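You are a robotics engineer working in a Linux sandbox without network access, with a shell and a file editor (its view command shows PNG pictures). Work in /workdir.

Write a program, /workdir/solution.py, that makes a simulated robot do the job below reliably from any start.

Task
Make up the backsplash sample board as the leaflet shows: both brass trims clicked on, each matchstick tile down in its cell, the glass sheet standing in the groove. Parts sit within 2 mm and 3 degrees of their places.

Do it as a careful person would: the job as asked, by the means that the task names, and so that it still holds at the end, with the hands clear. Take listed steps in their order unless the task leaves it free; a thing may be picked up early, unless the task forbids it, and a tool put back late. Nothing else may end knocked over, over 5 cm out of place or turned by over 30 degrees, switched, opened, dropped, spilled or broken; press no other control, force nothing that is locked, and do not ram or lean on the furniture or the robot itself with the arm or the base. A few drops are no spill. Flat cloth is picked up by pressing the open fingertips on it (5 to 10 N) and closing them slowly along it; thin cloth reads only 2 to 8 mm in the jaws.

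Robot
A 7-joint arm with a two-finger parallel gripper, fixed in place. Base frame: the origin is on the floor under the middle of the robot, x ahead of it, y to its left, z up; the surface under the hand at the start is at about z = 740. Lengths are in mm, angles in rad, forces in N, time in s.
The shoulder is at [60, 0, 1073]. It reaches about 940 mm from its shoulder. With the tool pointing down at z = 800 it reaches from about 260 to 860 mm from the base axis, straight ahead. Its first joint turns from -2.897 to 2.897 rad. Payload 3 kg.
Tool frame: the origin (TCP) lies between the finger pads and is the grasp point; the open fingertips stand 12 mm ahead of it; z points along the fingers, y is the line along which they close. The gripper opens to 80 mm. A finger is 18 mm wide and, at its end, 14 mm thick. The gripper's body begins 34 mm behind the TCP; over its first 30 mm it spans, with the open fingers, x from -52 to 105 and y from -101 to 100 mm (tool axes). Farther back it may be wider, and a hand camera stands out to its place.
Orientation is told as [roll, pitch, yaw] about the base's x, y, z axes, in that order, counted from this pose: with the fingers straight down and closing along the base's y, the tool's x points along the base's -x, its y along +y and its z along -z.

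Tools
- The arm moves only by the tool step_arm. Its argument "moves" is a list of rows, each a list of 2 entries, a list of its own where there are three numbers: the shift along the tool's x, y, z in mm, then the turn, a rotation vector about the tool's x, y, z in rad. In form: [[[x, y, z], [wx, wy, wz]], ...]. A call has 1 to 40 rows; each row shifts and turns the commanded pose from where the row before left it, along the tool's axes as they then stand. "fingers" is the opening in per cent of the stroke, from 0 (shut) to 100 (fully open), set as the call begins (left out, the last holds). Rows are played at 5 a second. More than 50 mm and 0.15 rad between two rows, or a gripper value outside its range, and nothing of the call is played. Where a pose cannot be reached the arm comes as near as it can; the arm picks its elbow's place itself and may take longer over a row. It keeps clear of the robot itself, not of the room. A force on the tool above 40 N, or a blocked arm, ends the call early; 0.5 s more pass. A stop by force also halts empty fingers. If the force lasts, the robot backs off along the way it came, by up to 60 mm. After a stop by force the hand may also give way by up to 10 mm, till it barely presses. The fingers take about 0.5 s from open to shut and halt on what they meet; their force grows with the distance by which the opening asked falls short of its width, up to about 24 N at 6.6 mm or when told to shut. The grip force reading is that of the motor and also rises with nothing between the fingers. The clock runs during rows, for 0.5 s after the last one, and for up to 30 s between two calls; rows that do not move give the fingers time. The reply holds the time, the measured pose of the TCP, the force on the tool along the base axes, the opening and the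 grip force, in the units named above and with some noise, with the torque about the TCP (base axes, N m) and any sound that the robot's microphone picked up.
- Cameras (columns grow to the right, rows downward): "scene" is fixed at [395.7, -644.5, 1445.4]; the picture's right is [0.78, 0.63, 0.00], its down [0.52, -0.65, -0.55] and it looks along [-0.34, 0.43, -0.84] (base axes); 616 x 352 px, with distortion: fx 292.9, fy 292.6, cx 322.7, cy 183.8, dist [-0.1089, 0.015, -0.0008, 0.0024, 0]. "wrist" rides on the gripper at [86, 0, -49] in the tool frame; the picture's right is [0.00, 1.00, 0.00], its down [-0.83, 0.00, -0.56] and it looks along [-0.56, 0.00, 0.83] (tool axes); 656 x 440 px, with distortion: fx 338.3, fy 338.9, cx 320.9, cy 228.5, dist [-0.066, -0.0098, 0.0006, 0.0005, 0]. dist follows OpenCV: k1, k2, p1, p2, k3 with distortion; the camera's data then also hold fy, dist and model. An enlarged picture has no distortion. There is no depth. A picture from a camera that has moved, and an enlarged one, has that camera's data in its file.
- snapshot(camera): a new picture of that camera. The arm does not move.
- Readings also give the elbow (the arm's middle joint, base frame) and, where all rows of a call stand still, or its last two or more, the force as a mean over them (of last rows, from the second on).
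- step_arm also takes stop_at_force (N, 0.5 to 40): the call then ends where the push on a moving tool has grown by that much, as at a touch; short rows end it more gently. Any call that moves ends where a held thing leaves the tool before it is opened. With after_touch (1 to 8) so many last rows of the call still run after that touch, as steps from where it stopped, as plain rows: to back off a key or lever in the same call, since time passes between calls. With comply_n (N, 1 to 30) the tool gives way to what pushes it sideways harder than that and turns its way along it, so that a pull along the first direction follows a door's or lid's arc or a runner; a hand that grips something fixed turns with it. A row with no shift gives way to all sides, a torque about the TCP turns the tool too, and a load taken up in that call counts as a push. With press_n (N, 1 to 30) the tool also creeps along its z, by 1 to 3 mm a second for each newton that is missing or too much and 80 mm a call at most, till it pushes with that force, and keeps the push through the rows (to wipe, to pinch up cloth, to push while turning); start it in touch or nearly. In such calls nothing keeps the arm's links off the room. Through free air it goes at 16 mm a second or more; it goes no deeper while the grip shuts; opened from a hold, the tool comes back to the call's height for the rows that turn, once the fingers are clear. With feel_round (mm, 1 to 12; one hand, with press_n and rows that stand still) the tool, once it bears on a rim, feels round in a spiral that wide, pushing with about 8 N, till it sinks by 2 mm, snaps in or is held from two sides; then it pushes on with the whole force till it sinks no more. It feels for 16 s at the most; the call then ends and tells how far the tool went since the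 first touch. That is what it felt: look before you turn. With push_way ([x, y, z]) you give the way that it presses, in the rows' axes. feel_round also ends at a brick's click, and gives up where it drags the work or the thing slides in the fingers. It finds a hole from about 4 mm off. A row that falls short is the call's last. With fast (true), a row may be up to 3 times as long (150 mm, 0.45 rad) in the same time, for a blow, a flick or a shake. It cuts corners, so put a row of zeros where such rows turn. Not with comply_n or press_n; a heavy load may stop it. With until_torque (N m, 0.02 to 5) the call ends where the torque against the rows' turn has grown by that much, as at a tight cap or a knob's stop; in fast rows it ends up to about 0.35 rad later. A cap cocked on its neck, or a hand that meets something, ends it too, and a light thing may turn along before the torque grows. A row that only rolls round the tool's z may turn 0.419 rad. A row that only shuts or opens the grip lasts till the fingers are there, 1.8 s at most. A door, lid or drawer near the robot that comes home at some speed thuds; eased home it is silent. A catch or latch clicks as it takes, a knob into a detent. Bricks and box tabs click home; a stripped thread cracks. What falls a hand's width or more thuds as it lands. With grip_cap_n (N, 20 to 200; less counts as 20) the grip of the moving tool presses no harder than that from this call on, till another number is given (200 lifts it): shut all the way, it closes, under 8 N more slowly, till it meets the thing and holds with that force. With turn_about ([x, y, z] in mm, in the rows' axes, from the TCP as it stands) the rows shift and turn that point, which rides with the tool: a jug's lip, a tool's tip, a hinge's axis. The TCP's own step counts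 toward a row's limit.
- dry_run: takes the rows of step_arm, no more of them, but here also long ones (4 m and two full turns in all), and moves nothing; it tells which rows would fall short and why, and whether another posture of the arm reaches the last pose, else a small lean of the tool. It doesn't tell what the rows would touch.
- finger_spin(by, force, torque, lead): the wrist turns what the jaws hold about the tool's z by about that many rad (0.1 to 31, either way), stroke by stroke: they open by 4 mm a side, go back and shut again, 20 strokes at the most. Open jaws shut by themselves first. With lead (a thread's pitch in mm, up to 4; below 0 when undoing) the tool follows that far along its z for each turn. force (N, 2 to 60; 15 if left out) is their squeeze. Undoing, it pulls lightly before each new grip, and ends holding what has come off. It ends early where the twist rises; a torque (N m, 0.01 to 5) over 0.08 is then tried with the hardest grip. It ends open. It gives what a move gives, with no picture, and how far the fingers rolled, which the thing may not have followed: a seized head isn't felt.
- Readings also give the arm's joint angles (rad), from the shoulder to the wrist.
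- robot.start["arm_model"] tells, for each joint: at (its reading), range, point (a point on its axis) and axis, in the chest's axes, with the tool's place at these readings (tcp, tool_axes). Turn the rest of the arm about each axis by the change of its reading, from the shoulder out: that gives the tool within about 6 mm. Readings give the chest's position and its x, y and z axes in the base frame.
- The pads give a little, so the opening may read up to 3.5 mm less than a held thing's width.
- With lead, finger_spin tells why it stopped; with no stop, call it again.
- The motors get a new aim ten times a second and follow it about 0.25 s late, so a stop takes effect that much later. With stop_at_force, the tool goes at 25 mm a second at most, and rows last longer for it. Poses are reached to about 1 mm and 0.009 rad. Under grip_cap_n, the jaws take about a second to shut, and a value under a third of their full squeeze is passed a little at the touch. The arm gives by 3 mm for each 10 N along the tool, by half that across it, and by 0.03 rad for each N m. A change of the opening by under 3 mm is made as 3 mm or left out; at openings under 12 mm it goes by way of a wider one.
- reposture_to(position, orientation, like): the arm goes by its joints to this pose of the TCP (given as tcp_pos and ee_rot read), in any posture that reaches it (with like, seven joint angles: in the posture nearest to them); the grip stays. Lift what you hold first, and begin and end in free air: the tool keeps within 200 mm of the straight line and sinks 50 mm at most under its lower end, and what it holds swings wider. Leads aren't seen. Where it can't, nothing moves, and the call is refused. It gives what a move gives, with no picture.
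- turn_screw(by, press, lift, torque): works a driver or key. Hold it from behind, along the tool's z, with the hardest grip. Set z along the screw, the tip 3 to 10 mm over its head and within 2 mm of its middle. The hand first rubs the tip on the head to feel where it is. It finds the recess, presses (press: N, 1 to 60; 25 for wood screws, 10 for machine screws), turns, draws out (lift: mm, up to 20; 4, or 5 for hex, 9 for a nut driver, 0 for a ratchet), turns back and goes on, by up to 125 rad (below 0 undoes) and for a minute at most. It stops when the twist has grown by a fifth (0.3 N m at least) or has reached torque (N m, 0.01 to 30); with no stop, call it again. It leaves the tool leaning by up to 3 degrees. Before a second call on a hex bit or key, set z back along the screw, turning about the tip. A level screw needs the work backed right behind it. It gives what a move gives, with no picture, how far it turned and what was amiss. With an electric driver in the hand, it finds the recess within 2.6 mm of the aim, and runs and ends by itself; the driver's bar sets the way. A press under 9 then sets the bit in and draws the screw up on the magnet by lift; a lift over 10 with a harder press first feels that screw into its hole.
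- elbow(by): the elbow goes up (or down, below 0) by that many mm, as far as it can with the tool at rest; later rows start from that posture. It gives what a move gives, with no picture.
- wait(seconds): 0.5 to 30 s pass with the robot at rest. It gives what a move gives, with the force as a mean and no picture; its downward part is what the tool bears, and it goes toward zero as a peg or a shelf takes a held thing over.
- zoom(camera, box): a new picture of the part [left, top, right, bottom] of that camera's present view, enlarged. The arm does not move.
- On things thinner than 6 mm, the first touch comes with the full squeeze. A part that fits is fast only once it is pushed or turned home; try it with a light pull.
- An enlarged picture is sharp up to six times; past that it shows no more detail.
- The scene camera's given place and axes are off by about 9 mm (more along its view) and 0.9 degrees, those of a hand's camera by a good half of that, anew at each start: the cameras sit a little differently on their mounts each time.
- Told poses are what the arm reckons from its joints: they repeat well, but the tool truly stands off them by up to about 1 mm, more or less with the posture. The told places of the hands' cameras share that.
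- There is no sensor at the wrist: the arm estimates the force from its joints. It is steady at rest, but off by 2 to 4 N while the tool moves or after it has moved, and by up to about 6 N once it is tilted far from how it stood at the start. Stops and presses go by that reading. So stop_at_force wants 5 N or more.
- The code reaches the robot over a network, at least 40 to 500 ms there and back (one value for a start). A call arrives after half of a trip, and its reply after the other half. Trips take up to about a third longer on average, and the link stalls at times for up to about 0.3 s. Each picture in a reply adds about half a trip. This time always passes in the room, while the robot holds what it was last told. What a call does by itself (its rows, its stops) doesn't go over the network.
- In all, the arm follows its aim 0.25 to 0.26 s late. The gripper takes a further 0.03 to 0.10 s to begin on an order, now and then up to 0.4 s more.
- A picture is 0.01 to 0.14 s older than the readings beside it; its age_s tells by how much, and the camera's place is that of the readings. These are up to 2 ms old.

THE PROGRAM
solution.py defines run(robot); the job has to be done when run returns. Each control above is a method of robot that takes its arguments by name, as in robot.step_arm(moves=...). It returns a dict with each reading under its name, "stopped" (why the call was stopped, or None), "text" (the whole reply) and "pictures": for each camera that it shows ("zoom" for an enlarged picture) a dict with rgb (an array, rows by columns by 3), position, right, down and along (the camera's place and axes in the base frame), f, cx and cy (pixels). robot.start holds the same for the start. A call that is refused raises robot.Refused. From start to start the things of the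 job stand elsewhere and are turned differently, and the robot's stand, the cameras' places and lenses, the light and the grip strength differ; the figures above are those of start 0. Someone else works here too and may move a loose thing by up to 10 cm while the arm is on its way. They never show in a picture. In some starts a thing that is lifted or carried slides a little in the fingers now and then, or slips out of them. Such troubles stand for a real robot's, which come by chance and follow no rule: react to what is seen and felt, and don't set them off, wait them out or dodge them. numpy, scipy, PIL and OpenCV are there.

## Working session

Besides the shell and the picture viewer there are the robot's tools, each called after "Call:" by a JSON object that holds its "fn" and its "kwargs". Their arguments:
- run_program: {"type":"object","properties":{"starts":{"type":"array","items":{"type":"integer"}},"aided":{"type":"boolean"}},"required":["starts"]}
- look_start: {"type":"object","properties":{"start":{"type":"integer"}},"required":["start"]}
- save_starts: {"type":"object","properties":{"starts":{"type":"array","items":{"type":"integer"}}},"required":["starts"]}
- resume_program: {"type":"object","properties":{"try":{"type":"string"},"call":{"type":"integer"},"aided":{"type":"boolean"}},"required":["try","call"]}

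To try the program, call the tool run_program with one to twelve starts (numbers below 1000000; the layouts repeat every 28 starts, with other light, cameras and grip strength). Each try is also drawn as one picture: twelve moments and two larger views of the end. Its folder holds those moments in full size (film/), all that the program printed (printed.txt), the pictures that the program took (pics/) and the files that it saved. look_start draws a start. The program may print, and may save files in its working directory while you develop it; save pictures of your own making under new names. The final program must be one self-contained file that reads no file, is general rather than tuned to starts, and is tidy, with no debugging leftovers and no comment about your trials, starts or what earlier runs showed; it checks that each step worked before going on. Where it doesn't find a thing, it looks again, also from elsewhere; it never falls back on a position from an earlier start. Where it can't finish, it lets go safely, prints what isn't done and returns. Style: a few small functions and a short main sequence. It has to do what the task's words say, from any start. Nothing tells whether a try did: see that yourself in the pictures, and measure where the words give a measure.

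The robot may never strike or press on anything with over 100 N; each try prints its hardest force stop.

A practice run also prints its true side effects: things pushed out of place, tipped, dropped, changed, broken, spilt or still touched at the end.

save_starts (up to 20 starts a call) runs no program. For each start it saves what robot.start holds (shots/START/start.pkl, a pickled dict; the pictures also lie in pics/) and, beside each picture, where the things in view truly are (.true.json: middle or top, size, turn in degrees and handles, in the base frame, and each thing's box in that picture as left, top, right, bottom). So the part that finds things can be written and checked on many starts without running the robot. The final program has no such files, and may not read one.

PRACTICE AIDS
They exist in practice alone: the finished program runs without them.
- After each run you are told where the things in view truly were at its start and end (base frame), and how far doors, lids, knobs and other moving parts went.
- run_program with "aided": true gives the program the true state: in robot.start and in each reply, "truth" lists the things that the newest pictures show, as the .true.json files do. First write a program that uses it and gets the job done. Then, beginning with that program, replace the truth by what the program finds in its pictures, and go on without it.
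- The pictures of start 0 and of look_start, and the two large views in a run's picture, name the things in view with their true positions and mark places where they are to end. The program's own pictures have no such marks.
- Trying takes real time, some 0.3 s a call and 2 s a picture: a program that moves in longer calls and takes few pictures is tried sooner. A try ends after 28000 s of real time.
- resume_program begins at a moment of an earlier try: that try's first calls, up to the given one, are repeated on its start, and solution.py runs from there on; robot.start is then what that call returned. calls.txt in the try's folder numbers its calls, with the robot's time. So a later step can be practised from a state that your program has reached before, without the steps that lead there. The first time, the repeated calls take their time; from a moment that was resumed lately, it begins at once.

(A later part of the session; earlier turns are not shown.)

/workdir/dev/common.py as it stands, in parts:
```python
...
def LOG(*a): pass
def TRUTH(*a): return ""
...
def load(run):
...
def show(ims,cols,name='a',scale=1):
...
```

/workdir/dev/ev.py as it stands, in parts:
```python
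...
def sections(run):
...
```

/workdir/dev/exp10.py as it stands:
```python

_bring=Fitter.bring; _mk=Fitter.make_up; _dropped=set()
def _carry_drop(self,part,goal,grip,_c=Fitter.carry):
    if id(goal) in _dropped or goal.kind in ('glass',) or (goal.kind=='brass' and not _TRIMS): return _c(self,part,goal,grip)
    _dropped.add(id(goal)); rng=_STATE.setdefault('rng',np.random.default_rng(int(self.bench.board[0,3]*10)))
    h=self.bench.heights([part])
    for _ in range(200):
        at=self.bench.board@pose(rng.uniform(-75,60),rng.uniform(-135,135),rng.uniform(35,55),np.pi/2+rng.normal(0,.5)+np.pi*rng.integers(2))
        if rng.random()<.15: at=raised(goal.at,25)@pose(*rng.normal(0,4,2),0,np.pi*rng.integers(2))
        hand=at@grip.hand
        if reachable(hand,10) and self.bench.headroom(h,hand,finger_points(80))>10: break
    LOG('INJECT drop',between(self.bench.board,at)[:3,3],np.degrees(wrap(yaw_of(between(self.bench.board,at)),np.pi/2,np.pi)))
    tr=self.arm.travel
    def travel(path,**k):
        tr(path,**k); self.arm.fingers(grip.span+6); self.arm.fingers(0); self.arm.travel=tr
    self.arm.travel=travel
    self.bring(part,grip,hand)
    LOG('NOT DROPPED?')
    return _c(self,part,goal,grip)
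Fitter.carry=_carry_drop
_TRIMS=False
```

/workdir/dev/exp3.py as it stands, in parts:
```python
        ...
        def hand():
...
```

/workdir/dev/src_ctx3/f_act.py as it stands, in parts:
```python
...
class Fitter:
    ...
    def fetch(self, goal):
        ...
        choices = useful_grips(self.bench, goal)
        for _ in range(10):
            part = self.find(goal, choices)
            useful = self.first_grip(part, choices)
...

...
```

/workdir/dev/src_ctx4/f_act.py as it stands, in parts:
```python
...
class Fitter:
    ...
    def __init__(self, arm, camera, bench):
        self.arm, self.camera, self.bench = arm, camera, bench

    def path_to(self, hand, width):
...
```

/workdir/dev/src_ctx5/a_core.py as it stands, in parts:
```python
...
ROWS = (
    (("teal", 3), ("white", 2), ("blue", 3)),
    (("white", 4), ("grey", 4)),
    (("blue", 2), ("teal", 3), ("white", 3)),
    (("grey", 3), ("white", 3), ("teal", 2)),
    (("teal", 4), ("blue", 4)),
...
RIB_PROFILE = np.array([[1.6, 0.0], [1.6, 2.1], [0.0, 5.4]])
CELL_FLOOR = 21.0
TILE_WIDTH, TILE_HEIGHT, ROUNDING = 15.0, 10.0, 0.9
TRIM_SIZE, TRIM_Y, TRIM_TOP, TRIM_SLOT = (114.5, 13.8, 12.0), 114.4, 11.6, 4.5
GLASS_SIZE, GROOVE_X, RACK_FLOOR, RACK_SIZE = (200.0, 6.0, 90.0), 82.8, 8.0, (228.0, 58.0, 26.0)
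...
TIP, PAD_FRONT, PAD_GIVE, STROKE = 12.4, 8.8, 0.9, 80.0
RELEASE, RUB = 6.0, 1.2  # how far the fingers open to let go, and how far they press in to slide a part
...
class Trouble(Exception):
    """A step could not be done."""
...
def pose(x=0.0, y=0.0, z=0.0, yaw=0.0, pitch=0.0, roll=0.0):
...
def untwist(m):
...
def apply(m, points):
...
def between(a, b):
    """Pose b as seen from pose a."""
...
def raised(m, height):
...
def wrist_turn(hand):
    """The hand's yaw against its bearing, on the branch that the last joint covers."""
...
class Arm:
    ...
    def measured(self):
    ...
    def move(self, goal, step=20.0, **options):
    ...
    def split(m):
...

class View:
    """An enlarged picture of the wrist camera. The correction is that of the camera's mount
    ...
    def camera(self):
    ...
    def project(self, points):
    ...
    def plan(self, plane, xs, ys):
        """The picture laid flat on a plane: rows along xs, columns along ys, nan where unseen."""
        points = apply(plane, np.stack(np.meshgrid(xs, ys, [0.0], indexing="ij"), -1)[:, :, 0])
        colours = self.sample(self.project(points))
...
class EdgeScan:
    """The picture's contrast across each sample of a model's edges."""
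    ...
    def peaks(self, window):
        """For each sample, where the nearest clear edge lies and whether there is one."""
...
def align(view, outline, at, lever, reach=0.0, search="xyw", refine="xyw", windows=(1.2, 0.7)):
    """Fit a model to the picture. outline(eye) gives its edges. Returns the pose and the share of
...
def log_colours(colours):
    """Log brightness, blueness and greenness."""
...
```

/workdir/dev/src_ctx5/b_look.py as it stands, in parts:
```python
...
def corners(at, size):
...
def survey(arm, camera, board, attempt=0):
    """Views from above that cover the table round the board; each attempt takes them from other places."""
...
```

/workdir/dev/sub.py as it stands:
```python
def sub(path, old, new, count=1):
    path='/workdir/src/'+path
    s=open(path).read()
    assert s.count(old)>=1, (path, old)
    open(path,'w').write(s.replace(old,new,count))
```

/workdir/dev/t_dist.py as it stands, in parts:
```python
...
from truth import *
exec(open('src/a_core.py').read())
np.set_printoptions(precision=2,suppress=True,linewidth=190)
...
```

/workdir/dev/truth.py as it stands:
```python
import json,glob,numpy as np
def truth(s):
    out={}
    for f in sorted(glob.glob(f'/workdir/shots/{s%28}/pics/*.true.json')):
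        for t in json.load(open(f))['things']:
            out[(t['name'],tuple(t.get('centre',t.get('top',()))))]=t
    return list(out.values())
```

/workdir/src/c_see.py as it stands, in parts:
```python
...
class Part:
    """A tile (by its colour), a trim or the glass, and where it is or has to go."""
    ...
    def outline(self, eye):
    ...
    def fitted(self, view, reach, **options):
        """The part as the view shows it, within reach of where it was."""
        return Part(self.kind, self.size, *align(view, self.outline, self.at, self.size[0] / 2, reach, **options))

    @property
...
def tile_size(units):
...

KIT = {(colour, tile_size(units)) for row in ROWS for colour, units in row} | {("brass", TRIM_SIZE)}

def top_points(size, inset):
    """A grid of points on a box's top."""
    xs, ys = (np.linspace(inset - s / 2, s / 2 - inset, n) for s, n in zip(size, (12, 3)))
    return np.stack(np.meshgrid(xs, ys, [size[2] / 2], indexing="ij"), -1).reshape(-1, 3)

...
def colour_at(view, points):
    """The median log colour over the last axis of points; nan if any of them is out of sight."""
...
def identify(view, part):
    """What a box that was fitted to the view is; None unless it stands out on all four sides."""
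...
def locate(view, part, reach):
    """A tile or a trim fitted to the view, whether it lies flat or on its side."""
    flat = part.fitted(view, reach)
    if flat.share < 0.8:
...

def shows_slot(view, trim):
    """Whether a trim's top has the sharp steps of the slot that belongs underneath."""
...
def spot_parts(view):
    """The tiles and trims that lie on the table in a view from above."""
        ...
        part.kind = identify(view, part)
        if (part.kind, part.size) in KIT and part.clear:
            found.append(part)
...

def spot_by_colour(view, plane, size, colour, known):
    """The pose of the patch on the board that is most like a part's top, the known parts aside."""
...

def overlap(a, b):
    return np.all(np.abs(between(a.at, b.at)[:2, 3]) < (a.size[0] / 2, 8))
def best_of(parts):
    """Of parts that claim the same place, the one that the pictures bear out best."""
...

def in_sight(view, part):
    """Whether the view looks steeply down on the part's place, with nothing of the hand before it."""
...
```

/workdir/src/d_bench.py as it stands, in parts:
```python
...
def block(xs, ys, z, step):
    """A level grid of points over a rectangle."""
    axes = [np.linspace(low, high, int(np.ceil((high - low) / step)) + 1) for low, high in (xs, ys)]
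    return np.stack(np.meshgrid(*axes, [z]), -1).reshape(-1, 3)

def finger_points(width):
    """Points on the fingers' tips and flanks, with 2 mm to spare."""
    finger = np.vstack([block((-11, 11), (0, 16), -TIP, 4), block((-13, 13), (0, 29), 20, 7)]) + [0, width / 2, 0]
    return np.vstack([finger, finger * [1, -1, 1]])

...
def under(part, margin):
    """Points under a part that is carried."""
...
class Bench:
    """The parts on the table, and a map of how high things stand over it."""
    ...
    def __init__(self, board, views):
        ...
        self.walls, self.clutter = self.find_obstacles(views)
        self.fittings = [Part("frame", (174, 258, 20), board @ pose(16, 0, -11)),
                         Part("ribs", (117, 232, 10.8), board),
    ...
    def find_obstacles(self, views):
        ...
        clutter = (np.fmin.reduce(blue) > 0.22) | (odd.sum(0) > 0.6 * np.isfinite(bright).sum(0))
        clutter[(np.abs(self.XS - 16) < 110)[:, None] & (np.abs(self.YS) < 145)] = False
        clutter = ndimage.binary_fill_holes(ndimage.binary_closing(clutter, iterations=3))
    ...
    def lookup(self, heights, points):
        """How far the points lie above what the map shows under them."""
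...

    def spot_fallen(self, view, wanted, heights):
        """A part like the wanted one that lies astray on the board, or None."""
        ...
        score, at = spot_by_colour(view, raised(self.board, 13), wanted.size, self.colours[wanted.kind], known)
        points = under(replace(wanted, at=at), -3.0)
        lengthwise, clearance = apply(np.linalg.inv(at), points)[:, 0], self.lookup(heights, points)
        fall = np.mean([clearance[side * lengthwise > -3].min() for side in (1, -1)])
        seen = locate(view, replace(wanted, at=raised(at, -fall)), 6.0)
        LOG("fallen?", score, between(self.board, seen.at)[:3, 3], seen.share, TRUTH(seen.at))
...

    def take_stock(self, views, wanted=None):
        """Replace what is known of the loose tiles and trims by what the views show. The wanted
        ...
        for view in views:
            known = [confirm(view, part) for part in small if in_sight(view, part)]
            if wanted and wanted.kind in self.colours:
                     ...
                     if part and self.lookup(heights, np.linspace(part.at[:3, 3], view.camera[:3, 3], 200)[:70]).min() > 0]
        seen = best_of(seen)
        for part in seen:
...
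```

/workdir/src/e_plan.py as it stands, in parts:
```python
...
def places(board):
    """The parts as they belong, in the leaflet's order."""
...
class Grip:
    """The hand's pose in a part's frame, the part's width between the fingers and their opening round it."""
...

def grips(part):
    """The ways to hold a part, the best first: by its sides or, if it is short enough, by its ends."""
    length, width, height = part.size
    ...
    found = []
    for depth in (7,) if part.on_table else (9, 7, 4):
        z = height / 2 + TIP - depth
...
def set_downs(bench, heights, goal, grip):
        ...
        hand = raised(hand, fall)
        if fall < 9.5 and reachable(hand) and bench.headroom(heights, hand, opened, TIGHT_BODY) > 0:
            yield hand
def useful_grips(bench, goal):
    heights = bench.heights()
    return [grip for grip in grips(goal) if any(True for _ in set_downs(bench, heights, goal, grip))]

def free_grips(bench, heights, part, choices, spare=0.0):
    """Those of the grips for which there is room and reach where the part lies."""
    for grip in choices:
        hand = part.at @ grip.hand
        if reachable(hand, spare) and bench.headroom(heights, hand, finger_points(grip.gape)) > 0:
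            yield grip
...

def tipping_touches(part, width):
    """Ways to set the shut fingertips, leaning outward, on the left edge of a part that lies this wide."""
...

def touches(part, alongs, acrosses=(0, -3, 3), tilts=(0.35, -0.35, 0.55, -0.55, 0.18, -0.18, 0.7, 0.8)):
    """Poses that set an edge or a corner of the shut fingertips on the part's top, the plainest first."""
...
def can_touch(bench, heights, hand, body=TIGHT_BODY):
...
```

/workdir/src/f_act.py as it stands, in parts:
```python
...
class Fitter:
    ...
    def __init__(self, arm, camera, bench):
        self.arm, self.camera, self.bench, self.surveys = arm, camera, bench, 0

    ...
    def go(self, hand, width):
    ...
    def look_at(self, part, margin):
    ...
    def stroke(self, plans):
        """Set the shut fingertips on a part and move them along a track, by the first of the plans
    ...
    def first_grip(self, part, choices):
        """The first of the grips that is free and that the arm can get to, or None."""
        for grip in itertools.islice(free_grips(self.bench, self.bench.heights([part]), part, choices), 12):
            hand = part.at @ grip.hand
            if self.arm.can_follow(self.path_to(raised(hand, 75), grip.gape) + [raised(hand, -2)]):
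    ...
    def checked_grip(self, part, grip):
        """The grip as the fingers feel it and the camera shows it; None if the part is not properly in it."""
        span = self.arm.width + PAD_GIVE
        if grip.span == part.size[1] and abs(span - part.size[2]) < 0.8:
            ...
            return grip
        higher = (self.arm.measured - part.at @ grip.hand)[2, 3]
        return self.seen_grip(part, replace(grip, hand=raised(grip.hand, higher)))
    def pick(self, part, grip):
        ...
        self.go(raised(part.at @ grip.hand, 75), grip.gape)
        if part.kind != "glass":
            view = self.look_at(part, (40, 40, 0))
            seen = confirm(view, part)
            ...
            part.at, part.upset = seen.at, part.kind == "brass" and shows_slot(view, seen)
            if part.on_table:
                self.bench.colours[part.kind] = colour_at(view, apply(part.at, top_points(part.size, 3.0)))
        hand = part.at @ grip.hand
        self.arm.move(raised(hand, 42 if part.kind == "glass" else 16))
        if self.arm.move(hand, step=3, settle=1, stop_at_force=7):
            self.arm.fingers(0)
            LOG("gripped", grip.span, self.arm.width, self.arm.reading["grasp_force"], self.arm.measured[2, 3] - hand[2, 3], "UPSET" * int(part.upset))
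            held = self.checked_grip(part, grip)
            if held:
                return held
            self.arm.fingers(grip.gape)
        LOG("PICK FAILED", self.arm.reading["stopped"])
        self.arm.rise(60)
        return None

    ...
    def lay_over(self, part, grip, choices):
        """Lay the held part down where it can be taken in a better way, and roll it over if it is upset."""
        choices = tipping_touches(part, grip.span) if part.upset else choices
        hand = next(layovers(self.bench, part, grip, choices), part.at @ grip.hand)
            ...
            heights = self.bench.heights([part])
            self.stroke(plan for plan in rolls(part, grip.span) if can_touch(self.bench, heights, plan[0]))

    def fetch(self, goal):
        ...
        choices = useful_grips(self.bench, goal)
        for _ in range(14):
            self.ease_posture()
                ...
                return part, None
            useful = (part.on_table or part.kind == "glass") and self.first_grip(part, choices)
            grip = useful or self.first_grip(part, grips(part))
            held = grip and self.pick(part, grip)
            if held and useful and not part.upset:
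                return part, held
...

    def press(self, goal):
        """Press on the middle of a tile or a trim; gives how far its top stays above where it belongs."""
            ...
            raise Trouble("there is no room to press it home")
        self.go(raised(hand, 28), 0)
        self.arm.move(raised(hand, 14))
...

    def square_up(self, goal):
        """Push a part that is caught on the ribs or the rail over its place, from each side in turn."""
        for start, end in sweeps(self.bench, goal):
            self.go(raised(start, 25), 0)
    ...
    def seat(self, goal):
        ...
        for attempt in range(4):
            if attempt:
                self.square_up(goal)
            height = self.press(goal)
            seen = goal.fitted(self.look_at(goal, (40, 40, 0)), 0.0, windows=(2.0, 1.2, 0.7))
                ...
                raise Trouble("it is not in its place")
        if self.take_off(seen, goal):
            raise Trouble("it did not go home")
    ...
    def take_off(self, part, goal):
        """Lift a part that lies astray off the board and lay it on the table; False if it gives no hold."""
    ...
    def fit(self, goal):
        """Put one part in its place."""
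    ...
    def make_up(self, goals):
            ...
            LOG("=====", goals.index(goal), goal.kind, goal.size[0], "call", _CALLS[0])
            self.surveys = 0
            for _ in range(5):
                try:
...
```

```bash
cd /workdir && cat > dev/t_inhand3.py <<'E'
exec(open('/workdir/dev/common.py').read())
import re
R=[]
for run in [f'018_start{s}' for s in range(12)]+[f'025_start{s}' for s in range(12,20)]:
    v,_=load(run)
    for sec in open(f'/workdir/runs/{run}/log.txt').read().split('=====')[1:19]:
        ls=sec.split('\n'); kind,L=ls[0].split()[1],float(ls[0].split()[2])
        if kind!='brass' and L<90: continue
        for i,l in enumerate(ls):
            if l.startswith('in hand') and ls[i-2].startswith('gripped') and ls[i-3].startswith('hover'):
                view=v[int(ls[i-1].split()[1])]; hv=v[int(ls[i-4].split()[1])]
                nums=[np.array(m.split(),float) for m in re.findall(r'\[([^\]]*)\]',l)]
                if abs(nums[0][0])>3: continue
                size=TRIM_SIZE if kind=='brass' else (L,15.,10.)
                at=view.hand@pose(*nums[0]); at[2,3]=740+size[2]/2
                b=Part(kind,size,at).fitted(view,0,refine='xy',windows=(2.5,1.2,.7)); c=b.fitted(view,0,refine='xyz',windows=(1.2,.7,.5))
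                h=Part(kind,size,at).fitted(hv,3); h3=h.fitted(hv,0,refine='xyzw',windows=(1.2,.7,.5))
                # best length in the hover view
                Ls=np.arange(-2,2.1,.25); sc=[]
                for dl in Ls:
                    q=Part(kind,(size[0]+dl,*size[1:]),h.at).fitted(hv,0,windows=(1.2,.7,.5)); e=EdgeScan(hv,q.outline(between(q.at,hv.camera)[:3,3]),q.at,3.0); o,f=e.peaks(.8); sc.append(np.minimum(np.abs(o)+(~f),.6).mean())
                X=lambda p:between(view.hand,p.at)[0,3]
                R.append([kind=='brass',X(h),X(h3),X(b),X(c),c.at[2,3]-at[2,3],h3.at[2,3]-at[2,3],Ls[np.argmin(sc)],nums[2][0] if len(nums)>2 and kind!='brass' else 0])
R=np.array(R)
for k in (0,1):
    r=R[R[:,0]==k]; print(k,len(r),'hover, hover xyz, hand xy, hand xyz, dz hand, dz hover, dlen, truth\n',np.median(r[:,1:],0),r[:,1:].std(0),'hand-hover',(r[:,4]-r[:,1]).mean().round(2),(r[:,4]-r[:,1]).std().round(2))
E
python dev/t_inhand3.py
```

```text
0 93 hover, hover xyz, hand xy, hand xyz, dz hand, dz hover, dlen, truth
 [-0.02  0.15 -0.11  0.14 -0.37 -0.47 -0.5   0.1 ] [0.43 0.44 0.44 0.48 0.51 0.43 0.34 0.84] hand-hover 0.18 0.33
1 40 hover, hover xyz, hand xy, hand xyz, dz hand, dz hover, dlen, truth
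 [-0.01 -0.14 -0.44 -0.51 -0.12  0.61  0.75  0.  ] [0.6  0.63 0.55 0.56 0.78 0.44 0.86 0.  ] hand-hover -0.27 0.45
```

```bash
cd /workdir && for L in 115.5 116.0; do sed "s/size=TRIM_SIZE if/size=($L,13.8,12.) if/; s/if kind!='brass' and L<90/if kind!='brass'/; s/for k in (0,1)/for k in (1,)/" dev/t_inhand3.py > /tmp/t3_$L.py; python /tmp/t3_$L.py & done; wait
```

```text
1 40 hover, hover xyz, hand xy, hand xyz, dz hand, dz hover, dlen, truth
 [-0.09 -0.06 -0.1   0.1  -0.26 -0.17 -0.25  0.  ] [0.61 0.63 0.59 0.58 0.74 0.35 0.68 0.  ] hand-hover 0.14 0.35
1 40 hover, hover xyz, hand xy, hand xyz, dz hand, dz hover, dlen, truth
 [ 0.08  0.25  0.11  0.34 -0.49 -0.56 -0.75  0.  ] [0.62 0.62 0.55 0.55 0.61 0.45 0.63 0.  ] hand-hover 0.28 0.44
```

```bash
cd /workdir && python - <<'E'
exec(open('/workdir/dev/sub.py').read())
def cut(path,a,b,new):
    p='/workdir/src/'+path; s=open(p).read(); i=s.index(a); j=s.index(b,i); open(p,'w').write(s[:i]+new+s[j:])
sub('a_core.py','(114.5, 13.8, 12.0), 114.4, 11.6, 4.5','(115.6, 13.8, 12.0), 114.5, 11.8, 4.5')
sub('c_see.py','''        return Part(self.kind, self.size, *align(view, self.outline, self.at, self.size[0] / 2, reach, **options))
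''','''        at, share = align(view, self.outline, self.at, self.size[0] / 2, reach, **options)
        return replace(self, at=at, share=share)

    def lying(self, on_side):
        """The part lying flat or on its side, on the same ground."""
        width, height = sorted(self.size[1:], reverse=not on_side)
        at = raised(self.at, (height - self.size[2]) / 2)
        return replace(self, size=(self.size[0], width, height), at=at, upset=on_side)

    def become(self, other):
        self.size, self.at, self.upset = other.size, other.at, other.upset
''')
sub('c_see.py','''KIT = {(colour, tile_size(units)) for row in ROWS for colour, units in row} | {("brass", TRIM_SIZE)}''',
'''KIT = {(colour, tile_size(units)[0]) for row in ROWS for colour, units in row} | {("brass", TRIM_SIZE[0])}''')
sub('c_see.py','(part.kind, part.size) in KIT','(part.kind, part.size[0]) in KIT')
cut('c_see.py','    flat = part.fitted(view, reach)','def shows_slot','''    flat = part.lying(False).fitted(view, reach)
    if flat.share < 0.8:
        tipped = part.lying(True).fitted(view, reach)
        if tipped.share > max(0.8, flat.share + 0.15):
            return tipped
    return flat


def confirm(view, part):
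    """The part, if the view shows it on the table about where it was."""
    seen = locate(view, part, 6.0)
    return seen if seen.clear and seen.on_table and identify(view, seen) == part.kind else None


''')
cut('c_see.py','def spot_by_colour','def overlap','''def covers(at, size, margin, points):
    """Which of the points lie over or under a box."""
    return np.all(np.abs(apply(np.linalg.inv(at), points)[..., :2]) < np.array(size[:2]) / 2 + margin, axis=-1)


def spot_by_colour(view, plane, size, colour, known):
    """How well, and at which pose, a patch on the board is like a part's top, the known parts aside."""
    def tamed(features):
        return np.concatenate([features[..., :1] / 0.5, np.tanh(features[..., 1:] / 0.4) / 0.3], axis=-1)

    xs, ys, taps = np.arange(-130.0, 160), np.arange(-190.0, 190), np.arange(-66.0, 67)
    points, kernel = apply(plane, lattice(xs, ys)), lattice(taps, taps)
    distance = tamed(log_colours(view.plan(plane, xs, ys))) - tamed(colour)
    likeness = np.nan_to_num(np.exp(-np.sum(distance ** 2, axis=2) / 2))
    for part in known:
        likeness[covers(part.at, part.size, 2.0, points)] *= 0.3
    allowed = covers(plane @ pose(FRAME_X), FRAME_SIZE, 12.0, points) & steep(view, points)
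    best = 0.0, plane
    for yaw in np.arange(0, np.pi, np.pi / 60):
        core, body, halo = (covers(pose(yaw=yaw), size, margin, kernel) for margin in (-1.5, 1.5, 6.0))
        scores = allowed * cv2.filter2D(likeness, -1, core / core.sum() - (halo & ~body) / (halo & ~body).sum())
        row, column = np.unravel_index(np.argmax(scores), scores.shape)
        best = max(best, (scores[row, column], plane @ pose(xs[row], ys[column], 0, yaw)), key=lambda b: b[0])
    return best


''')
s=open('/workdir/src/c_see.py').read(); i=s.index('def in_sight')
open('/workdir/src/c_see.py','w').write(s[:i]+'''def steep(view, points):
    rays = points - view.camera[:3, 3]
    return np.linalg.norm(rays[..., :2], axis=-1) < -0.4 * rays[..., 2]


def in_sight(view, part):
    """Whether the view looks steeply down on the part's place, with nothing of the hand before it."""
    return steep(view, part.at[:3, 3]) and np.isfinite(colour_at(view, corners(part.at, np.add(part.size, 20)))).all()
''')
sub('a_core.py','''class View:''','''def lattice(xs, ys, z=0.0):
    """A level grid of points: rows along xs, columns along ys."""
    return np.stack(np.meshgrid(xs, ys, [z], indexing="ij"), -1)[:, :, 0]


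class View:''')
sub('a_core.py','''apply(plane, np.stack(np.meshgrid(xs, ys, [0.0], indexing="ij"), -1)[:, :, 0])''','apply(plane, lattice(xs, ys))')
sub('c_see.py','''np.stack(np.meshgrid(xs, ys, [size[2] / 2], indexing="ij"), -1).reshape(-1, 3)''','lattice(xs, ys, size[2] / 2).reshape(-1, 3)')
sub('d_bench.py','np.stack(np.meshgrid(*axes, [z]), -1).reshape(-1, 3)','lattice(*axes, z).reshape(-1, 3)')
sub('a_core.py','CELL_FLOOR = 21.0\n','CELL_FLOOR, FRAME_X, FRAME_SIZE = 21.0, 16.0, (174.0, 258.0, 20.0)\n')
sub('d_bench.py','Part("frame", (174, 258, 20), board @ pose(16, 0, -11))','Part("frame", FRAME_SIZE, board @ pose(FRAME_X, 0, -11))')
sub('d_bench.py','np.abs(self.XS - 16)','np.abs(self.XS - FRAME_X)')
sub('d_bench.py','''    finger = np.vstack([block((-11, 11), (0, 16), -TIP, 4), block((-13, 13), (0, 29), 20, 7)]) + [0, width / 2, 0]
''','''    tiers = block((-11, 11), (0, 16), -TIP, 4), block((-11, 11), (0, 16), 2, 8), block((-13, 13), (0, 29), 20, 7)
    finger = np.vstack(tiers) + [0, width / 2, 0]
''')
cut('d_bench.py','        seen = locate(view, replace(wanted','    def take_stock','''        rough = replace(wanted, at=raised(at, -fall))
        seen = locate(view, rough, 4.0)
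        LOG("fallen?", score, between(self.board, seen.at)[:3, 3], seen.share, TRUTH(seen.at))
        return replace(seen if seen.clear else rough, share=0.2 + score) if score > 0.36 and not rough.on_table else None

''')
sub('e_plan.py','''def grips(part):
''','''def grips(part, depths=None):
''')
sub('e_plan.py','for depth in (7,) if part.on_table else (9, 7, 4):','for depth in depths or ((7,) if part.on_table else (9, 7, 4)):')
sub('e_plan.py','for grip in grips(goal) if','for grip in grips(goal, (7, 4)) if')
sub('e_plan.py','fall < 9.5 and','fall < 12 and')
cut('e_plan.py','def tipping_touches','def touches(','''def tipping_touches(part):
    """Ways to set the shut fingertips, leaning outward, on the left edge of a part."""
    hand = pose(0, part.size[1] / 2 - 5.5, part.size[2] / 2 + 1.1, np.pi / 2, 0.2) @ pose(9, 0, TIP)
    return [Grip(hand @ pose(yaw=turn), 0, 0) for turn in (0, np.pi)]


def rolls(part):
    """Pairs of a touch and a track that roll a part to its left, onto its next face."""
    track = np.array([[1, -2.1], [4, -2.4], [7, -2.4], [10, -3.2], [13, -4.8], [15, -7], [20, -7]])
    return [(part.at @ touch.hand, track @ part.at[:3, 1:3].T) for touch in tipping_touches(part)]


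''')
sub('f_act.py','tipping_touches(part, grip.span)','tipping_touches(part)')
sub('f_act.py','rolls(part, grip.span)','rolls(part)')
sub('f_act.py','''self.arm, self.camera, self.bench, self.surveys = arm, camera, bench, 0''','''self.arm, self.camera, self.bench = arm, camera, bench
        self.surveys = self.misses = 0''')
sub('f_act.py','''            self.surveys = 0
            for _ in range(5):''','''            self.surveys = self.misses = 0
            for _ in range(4):''')
sub('f_act.py','''        """The first of the grips that is free and that the arm can get to, or None."""
        for grip in itertools.islice(free_grips(self.bench, self.bench.heights([part]), part, choices), 12):
''','''        """The first of the grips that is free and that the arm can get to, or None. After a miss,
        others come first."""
        free = list(free_grips(self.bench, self.bench.heights([part]), part, choices))
        first = 5 * self.misses % max(len(free), 1)
        for grip in (free[first:] + free[:first])[:12]:
''')
cut('f_act.py','        span = self.arm.width + PAD_GIVE','        higher =','''        span, hand = self.arm.width + PAD_GIVE, part.at @ grip.hand
        if part.kind != "glass" and span < 20:
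            felt = part.lying(span < np.mean(part.size[1:]))
            if felt.size != part.size:
                part.become(felt)
            grip = replace(grip, hand=between(part.at, hand), span=part.size[1])
        if abs(span - grip.span) > 2.0:
            return None
        if part.kind == "glass" or part.upset or not part.on_table:
            return grip
''')
sub('f_act.py','higher = (self.arm.measured - part.at @ grip.hand)[2, 3]','higher = self.arm.measured[2, 3] - hand[2, 3]')
cut('f_act.py','''        if part.kind != "glass":
            view = self.look_at(part, (40, 40, 0))''','        hand = part.at @ grip.hand\n        self.arm.move(raised(hand, 42','''        if part.on_table:
            view = self.look_at(part, (40, 40, 0))
            seen = confirm(view, part)
            LOG("hover", seen and (untwist(between(part.at, seen.at))[[0, 1, 5]] * [1, 1, 57], round(seen.share, 2)), TRUTH(part.at))
            if seen is None:
                self.misses += 1
                return None
            part.become(seen)
            part.upset |= part.kind == "brass" and shows_slot(view, part)
            self.bench.colours[part.kind] = colour_at(view, apply(part.at, top_points(part.size, 3.0)))
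''')
sub('f_act.py','''        LOG("PICK FAILED", self.arm.reading["stopped"])
''','''        LOG("PICK FAILED", self.arm.reading["stopped"])
        self.misses += 1
''')
sub('f_act.py','for _ in range(14):','for _ in range(10):')
sub('f_act.py','''            useful = (part.on_table or part.kind == "glass") and self.first_grip(part, choices)
''','''            ready = part.kind == "glass" or part.on_table and not part.upset
            useful = ready and self.first_grip(part, choices)
''')
sub('f_act.py','if held and useful and not part.upset:','if held and useful and not part.upset and held.span == grip.span:')
cut('f_act.py','    def press(self, goal):','        self.go(raised(hand, 28), 0)','''    def pressing_pose(self, goal):
        heights, hands = self.bench.heights(), touches(goal, [0], [0], (0, 0.18, -0.18, 0.35, -0.35, 0.55, -0.55))
        hand = min((hand for hand in hands if can_touch(self.bench, heights, hand)), default=None,
                   key=lambda m: (-round(m[2, 2], 3), abs(wrist_turn(m) - wrist_turn(self.arm.aim))))
        if hand is None:
            raise Trouble("there is no room to press it home")
        return hand

    def press(self, goal):
        """Press on the middle of a tile or a trim; gives how far its top stays above where it belongs."""
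        hand = self.pressing_pose(goal)
''')
sub('f_act.py','''    def square_up(self, goal):
        """Push a part that is caught on the ribs or the rail over its place, from each side in turn."""
''','''    def rub_in(self, goal, reach):
        """Slide a trim that is caught on an end of its rail to and fro, so that it drops on."""
        self.stroke([(self.pressing_pose(goal), np.outer([0, -reach, reach, 0], goal.at[:3, 0]) - [0, 0, RUB])])

    def square_up(self, goal):
        """Push a part that is caught on the ribs or the rail over its place, from each side in turn."""
''')
sub('f_act.py','''            if attempt:
                self.square_up(goal)
''','''            if attempt % 2 and goal.kind == "brass":
                self.rub_in(goal, 3.0 + attempt)
            elif attempt:
                self.square_up(goal)
''')
sub('f_act.py','''        if self.take_off(seen, goal):''','''        if self.take_off(seen, goal):''')
E
cat > dev/t_fallen.py <<'E'
exec(open('/workdir/dev/common.py').read())
from ev import sections
import re
ims=[]
for run in sys.argv[1:]:
    v,board=load(run); b=Bench(board,v.survey()); G=places(board); H=None
    for k,sec in enumerate(sections(run)[1:]):
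        j=[i for i,l in enumerate(sec) if l.startswith('INJECT')]
        if j:
            h=max(i for i in range(j[0]) if sec[i].startswith('in hand')); hv=v[int(sec[h-1].split()[1])]; n=np.array(re.findall(r'\[([^\]]*)\]',sec[h])[0].split(),float)
            at=hv.hand@pose(*n,np.pi/2*(float(sec[h-2].split()[1])>20)); hov=v[int(sec[h-1].split()[1])-1]
            b.colours[G[k].kind]=colour_at(hov,apply(at,top_points(G[k].size,3.0)))
            view=v[int([l.split()[1] for l in sec[j[0]:] if l.startswith('  view')][0])]
            heights=b.heights([p for p in b.loose if p.kind!='glass']); heights[heights<19]=0
            out=[]; LOG=lambda *a:out.append(a)
            f=b.spot_fallen(view,G[k],heights)
            im=view.rgb.copy()
            if f: cv2.polylines(im,[view.project(corners(f.at,f.size)[[1,3,7,5]]).astype(np.int32)],True,(255,0,255),1)
            c=view.project(board[:3,3]).astype(int); x0=int(np.clip(c[0]-190,0,im.shape[1]-380)); y0=int(np.clip(c[1]-140,0,im.shape[0]-280))
            im=im[y0:y0+280,x0:x0+380].copy(); cv2.putText(im,f'{k} {G[k].kind}{G[k].size[0]:.0f} {out[0][1]:.2f} {out[0][3]:.2f}',(5,22),0,0.7,(255,0,255),2); ims.append(im)
        b.laid.append(G[k])
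show(ims,6,scale=.72)
E
python dev/t_fallen.py 026_start2 026_start6
```

```text
(no output)
```

View /workdir/v/a.png

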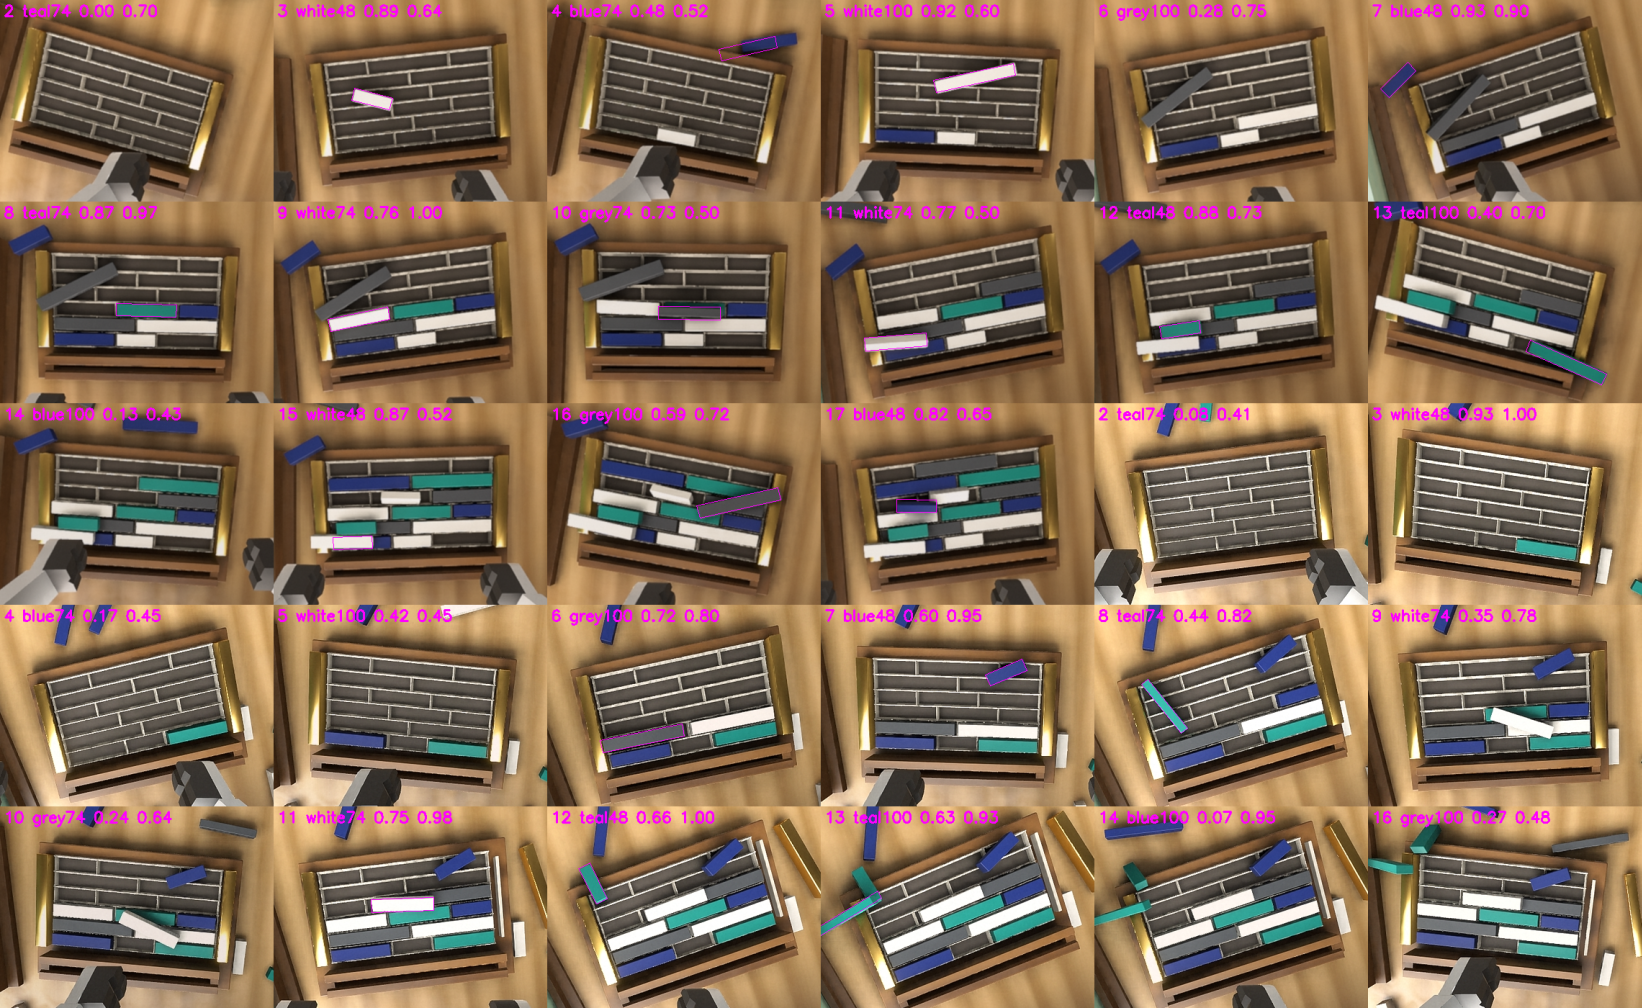

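```bash
cd /workdir && cat > dev/t_col.py <<'E'
exec(open('/workdir/dev/common.py').read())
from ev import sections
import re
R={}
for run in [f'018_start{s}' for s in range(0,12,2)]+[f'025_start{s}' for s in (12,13,14,15,18,19)]+['026_start2']:
    v,board=load(run); G=places(board); last=v[len(v)-1]; o=[]
    for k,sec in enumerate(sections(run)[1:]):
        hs=[i for i,l in enumerate(sec) if l.startswith('in hand') and sec[i-2].startswith('gripped')]
        if not hs or G[k].kind in('brass','glass'): continue
        h=hs[0]; hv=v[int(sec[h-1].split()[1])]; n=np.array(re.findall(r'\[([^\]]*)\]',sec[h])[0].split(),float)
        at=hv.hand@pose(*n,np.pi/2*(float(sec[h-2].split()[1])>20)); hov=v[int(sec[h-1].split()[1])-1]
        c=colour_at(hov,apply(at,top_points(G[k].size,3.0)))
        if run[:3]=='025':
            t=colour_at(last,apply(G[k].at,top_points(G[k].size,3.0))); R.setdefault(G[k].kind,[]).append(t-c)
        if G[k].kind=='grey': o.append(c)
    print(run,o,'| top view',colour_at(last,apply(G[6].at,top_points(G[6].size,3.0))) if run[:3]=='025' else '')
for k,r in R.items(): print(k,np.nanmean(r,0),np.nanstd(r,0))
view=v[235]; print(view.rgb.shape,len(v[18].rgb),len(v[19].rgb))
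E
python dev/t_col.py
```

```text
018_start0 [array([5.02, 0.08, 0.01], dtype=float32), array([4.7 , 0.09, 0.01], dtype=float32), array([4.87, 0.08, 0.01], dtype=float32)] | top view 
018_start2 [array([ 3.95, -0.04, -0.02], dtype=float32), array([ 4.32, -0.04, -0.02], dtype=float32), array([ 4.56, -0.02, -0.01], dtype=float32)] | top view 
018_start4 [array([ 4.53, -0.02,  0.  ], dtype=float32), array([ 4.55, -0.02,  0.01], dtype=float32), array([ 4.66, -0.02,  0.  ], dtype=float32)] | top view 
018_start6 [array([4.56, 0.01, 0.01], dtype=float32), array([4.46, 0.05, 0.01], dtype=float32), array([4.99, 0.01, 0.  ], dtype=float32)] | top view 
018_start8 [array([ 4.9 , -0.1 , -0.03], dtype=float32), array([ 4.11, -0.09, -0.02], dtype=float32), array([ 4.3 , -0.09, -0.03], dtype=float32)] | top view 
018_start10 [array([ 4.85, -0.07, -0.01], dtype=float32), array([ 4.62, -0.05, -0.  ], dtype=float32), array([ 4.94, -0.07, -0.01], dtype=float32)] | top view 
025_start12 [array([ 4.31, -0.04, -0.02], dtype=float32), array([ 4.54, -0.05, -0.02], dtype=float32), array([ 4.55, -0.04, -0.02], dtype=float32)] | top view [ 4.2  -0.04 -0.  ]
025_start13 [array([ 4.18,  0.  , -0.02], dtype=float32), array([ 4.44,  0.02, -0.01], dtype=float32), array([ 4.88,  0.  , -0.01], dtype=float32)] | top view [ 4.43  0.01 -0.  ]
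025_start14 [array([4.4 , 0.02, 0.03], dtype=float32), array([4.38, 0.03, 0.03], dtype=float32), array([4.85, 0.03, 0.03], dtype=float32)] | top view [4.18 0.05 0.05]
025_start15 [array([4.67, 0.09, 0.03], dtype=float32), array([4.68, 0.07, 0.03], dtype=float32), array([4.74, 0.06, 0.02], dtype=float32)] | top view [4.26 0.08 0.04]
025_start18 [array([4.73, 0.04, 0.01], dtype=float32), array([4.69, 0.06, 0.01], dtype=float32), array([4.85, 0.06, 0.01], dtype=float32)] | top view [4.25 0.06 0.03]
025_start19 [array([ 4.08, -0.08, -0.03], dtype=float32), array([ 4.36, -0.08, -0.03], dtype=float32), array([ 4.68, -0.06, -0.02], dtype=float32)] | top view [ 4.16 -0.08 -0.02]
026_start2 [array([ 4.  , -0.04, -0.01], dtype=float32), array([ 4.29, -0.04, -0.01], dtype=float32), array([ 4.48, -0.01, -0.01], dtype=float32)] | top view 
teal [-0.2   0.11  0.09] [0.31 0.13 0.1 ]
white [-0.16 -0.03  0.01] [0.16 0.04 0.01]
blue [-0.22  0.03  0.01] [0.23 0.16 0.02]
grey [-0.17  0.01  0.01] [0.18 0.01 0.01]
(444, 656, 3) 444 444
```

```bash
cd /workdir && python - <<'E'
exec(open('/workdir/dev/sub.py').read())
def cut(path,a,b,new):
    p='/workdir/src/'+path; s=open(p).read(); i=s.index(a); j=s.index(b,i); open(p,'w').write(s[:i]+new+s[j:])
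cut('c_see.py','def spot_by_colour','    allowed =','''def spot_by_colour(view, plane, part, colour, known):
    """How well, and at which pose, a patch on the board is like the part's top, the known parts aside."""
    xs, ys, taps = np.arange(-130.0, 160), np.arange(-190.0, 190), np.arange(-66.0, 67)
    points, kernel, eye = apply(plane, lattice(xs, ys)), lattice(taps, taps), view.camera[:3, 3]
    colours = np.nan_to_num(log_colours(view.plan(plane, xs, ys)), nan=-9.0)
    likeness = np.exp(-10 * np.sum((np.tanh(colours / 0.4) - np.tanh(colour / 0.4))[..., 1:] ** 2, axis=2))
    if part.kind in ("white", "grey"):
        likeness *= (colours[..., 0] > 4.8) == (part.kind == "white")
    for other in known:
        on_top = eye + (points - eye) * (other.at[2, 3] + other.size[2] / 2 - eye[2]) / (plane[2, 3] - eye[2])
        likeness[covers(other.at, other.size, 2.0, on_top)] *= 0.3
''')
sub('c_see.py','covers(pose(yaw=yaw), size, margin, kernel)','covers(pose(yaw=yaw), part.size, margin, kernel)')
cut('d_bench.py','    def spot_fallen','        points = under(replace','''    def spot_fallen(self, view, wanted, heights, seen):
        """A part like the wanted one that lies astray on the board, or None."""
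        known = [part for part in self.laid + seen if part.kind in (wanted.kind, "brass")]
        score, at = spot_by_colour(view, raised(self.board, 13), wanted, self.colours[wanted.kind], known)
''')
sub('d_bench.py','''        seen = locate(view, rough, 4.0)
        LOG("fallen?", score, between(self.board, seen.at)[:3, 3], seen.share, TRUTH(seen.at))
        return replace(seen if seen.clear else rough, share=0.2 + score) if score > 0.36 and not rough.on_table else None
''','''        fit = locate(view, rough, 4.0)
        LOG("fallen?", score, between(self.board, fit.at)[:3, 3], fit.share, TRUTH(fit.at))
        return replace(fit if fit.clear else rough, share=0.2 + score) if score > 0.36 and not rough.on_table else None
''')
cut('d_bench.py','            known = [confirm','        seen = best_of(seen)','''            found = spot_parts(view) + [confirm(view, part) for part in small if in_sight(view, part)]
            if wanted and wanted.kind in self.colours:
                found.append(self.spot_fallen(view, wanted, heights, [part for part in found if part]))
            seen += [part for part in found
                     if part and self.lookup(heights, np.linspace(part.at[:3, 3], view.camera[:3, 3], 200)[:70]).min() > 0]
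''')
E
sed -i 's/f=b.spot_fallen(view,G\[k\],heights)/f=b.spot_fallen(view,G[k],heights,spot_parts(view))/' dev/t_fallen.py; python dev/t_fallen.py 026_start2 026_start6
```

```text
(no output)
```

View /workdir/v/a.png

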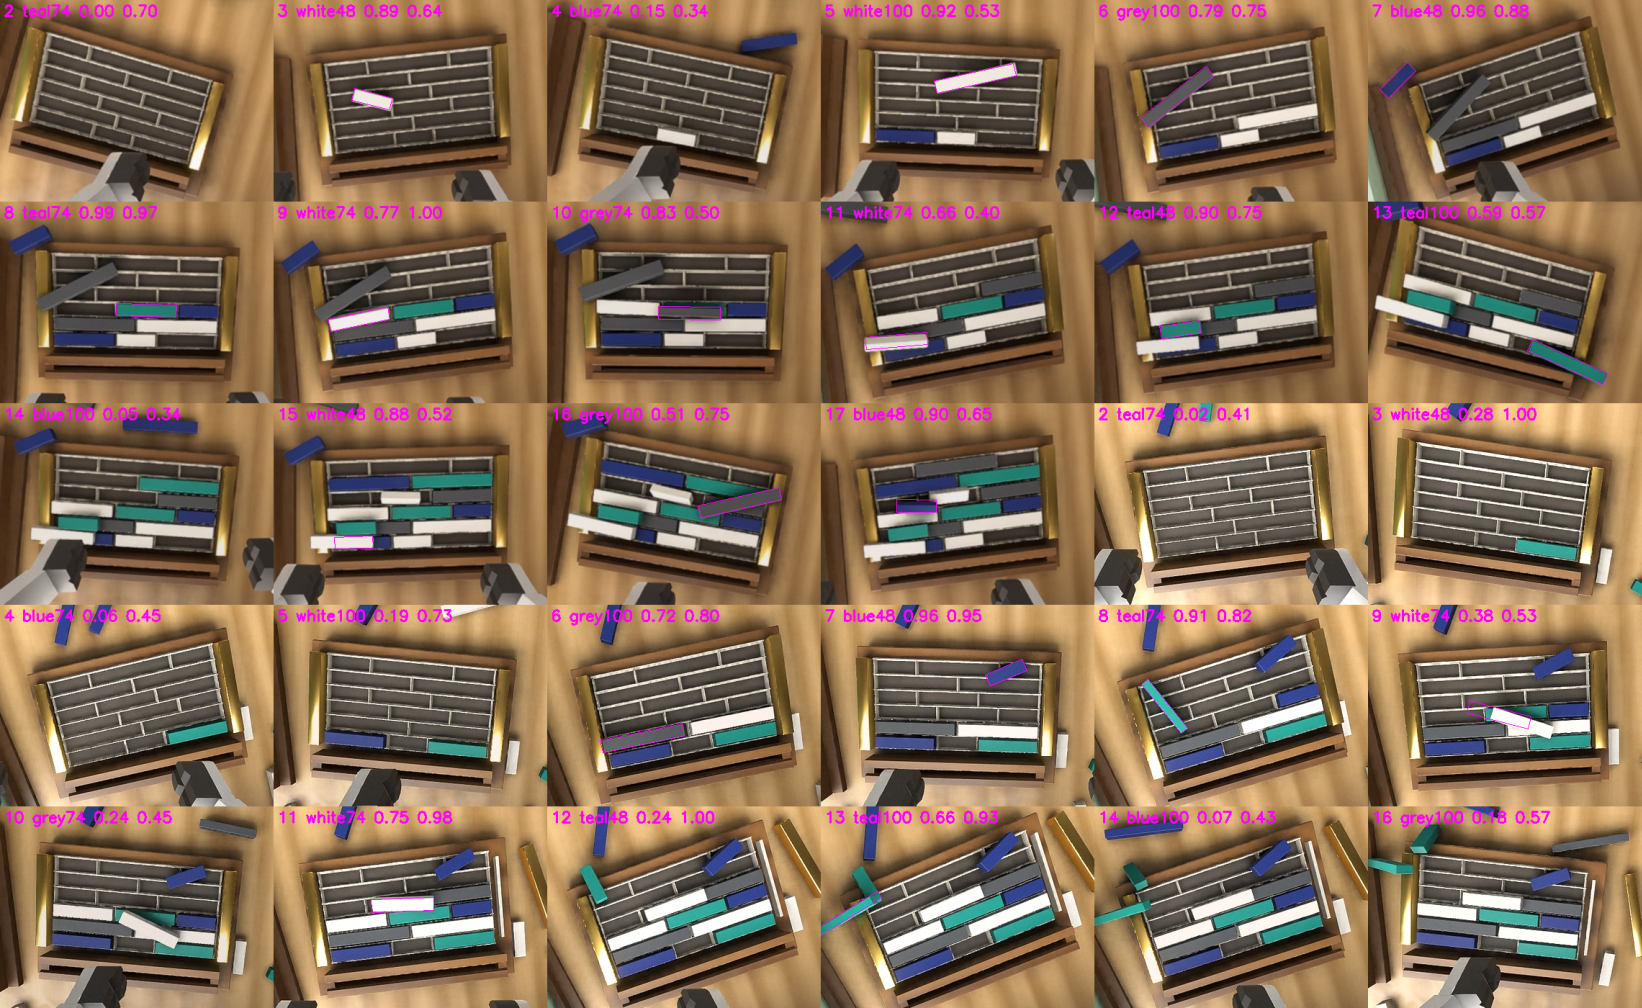

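```bash
cd /workdir && python - <<'E'
exec(open('/workdir/dev/sub.py').read())
def cut(path,a,b,new):
    p='/workdir/src/'+path; s=open(p).read(); i=s.index(a); j=s.index(b,i); open(p,'w').write(s[:i]+new+s[j:])
cut('d_bench.py','            if wanted and wanted.kind in','        seen = best_of(seen)','''            seen += [part for part in found
                     if part and self.lookup(heights, np.linspace(part.at[:3, 3], view.camera[:3, 3], 200)[:70]).min() > 0]
        if wanted and wanted.kind in self.colours:
            seen += [part for part in (self.spot_fallen(view, wanted, heights, seen) for view in views) if part]
''')
sub('d_bench.py','share=0.2 + score)','share=0.6 + score / 3)')
sub('d_bench.py','''        known = [part for part in self.laid + seen if''','''        known = [part for part in self.laid + best_of(seen) if''')
E
sed -i "s/    if id(goal) in _dropped or goal.kind in ('glass',)/    _n.setdefault(id(goal),len(_n))\n    if id(goal) in _dropped or (_n[id(goal)]+int(self.bench.board[0,3]))%3 or goal.kind in ('glass',)/; s/_dropped=set()/_dropped=set(); _n={}/; s/rng.uniform(-75,60),rng.uniform(-135,135)/rng.uniform(-65,55),rng.uniform(-120,120)/; s/_TRIMS=False/_TRIMS=True/" dev/exp10.py; dev/build.sh dev/exp10.py
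```

```text
(no output)
```

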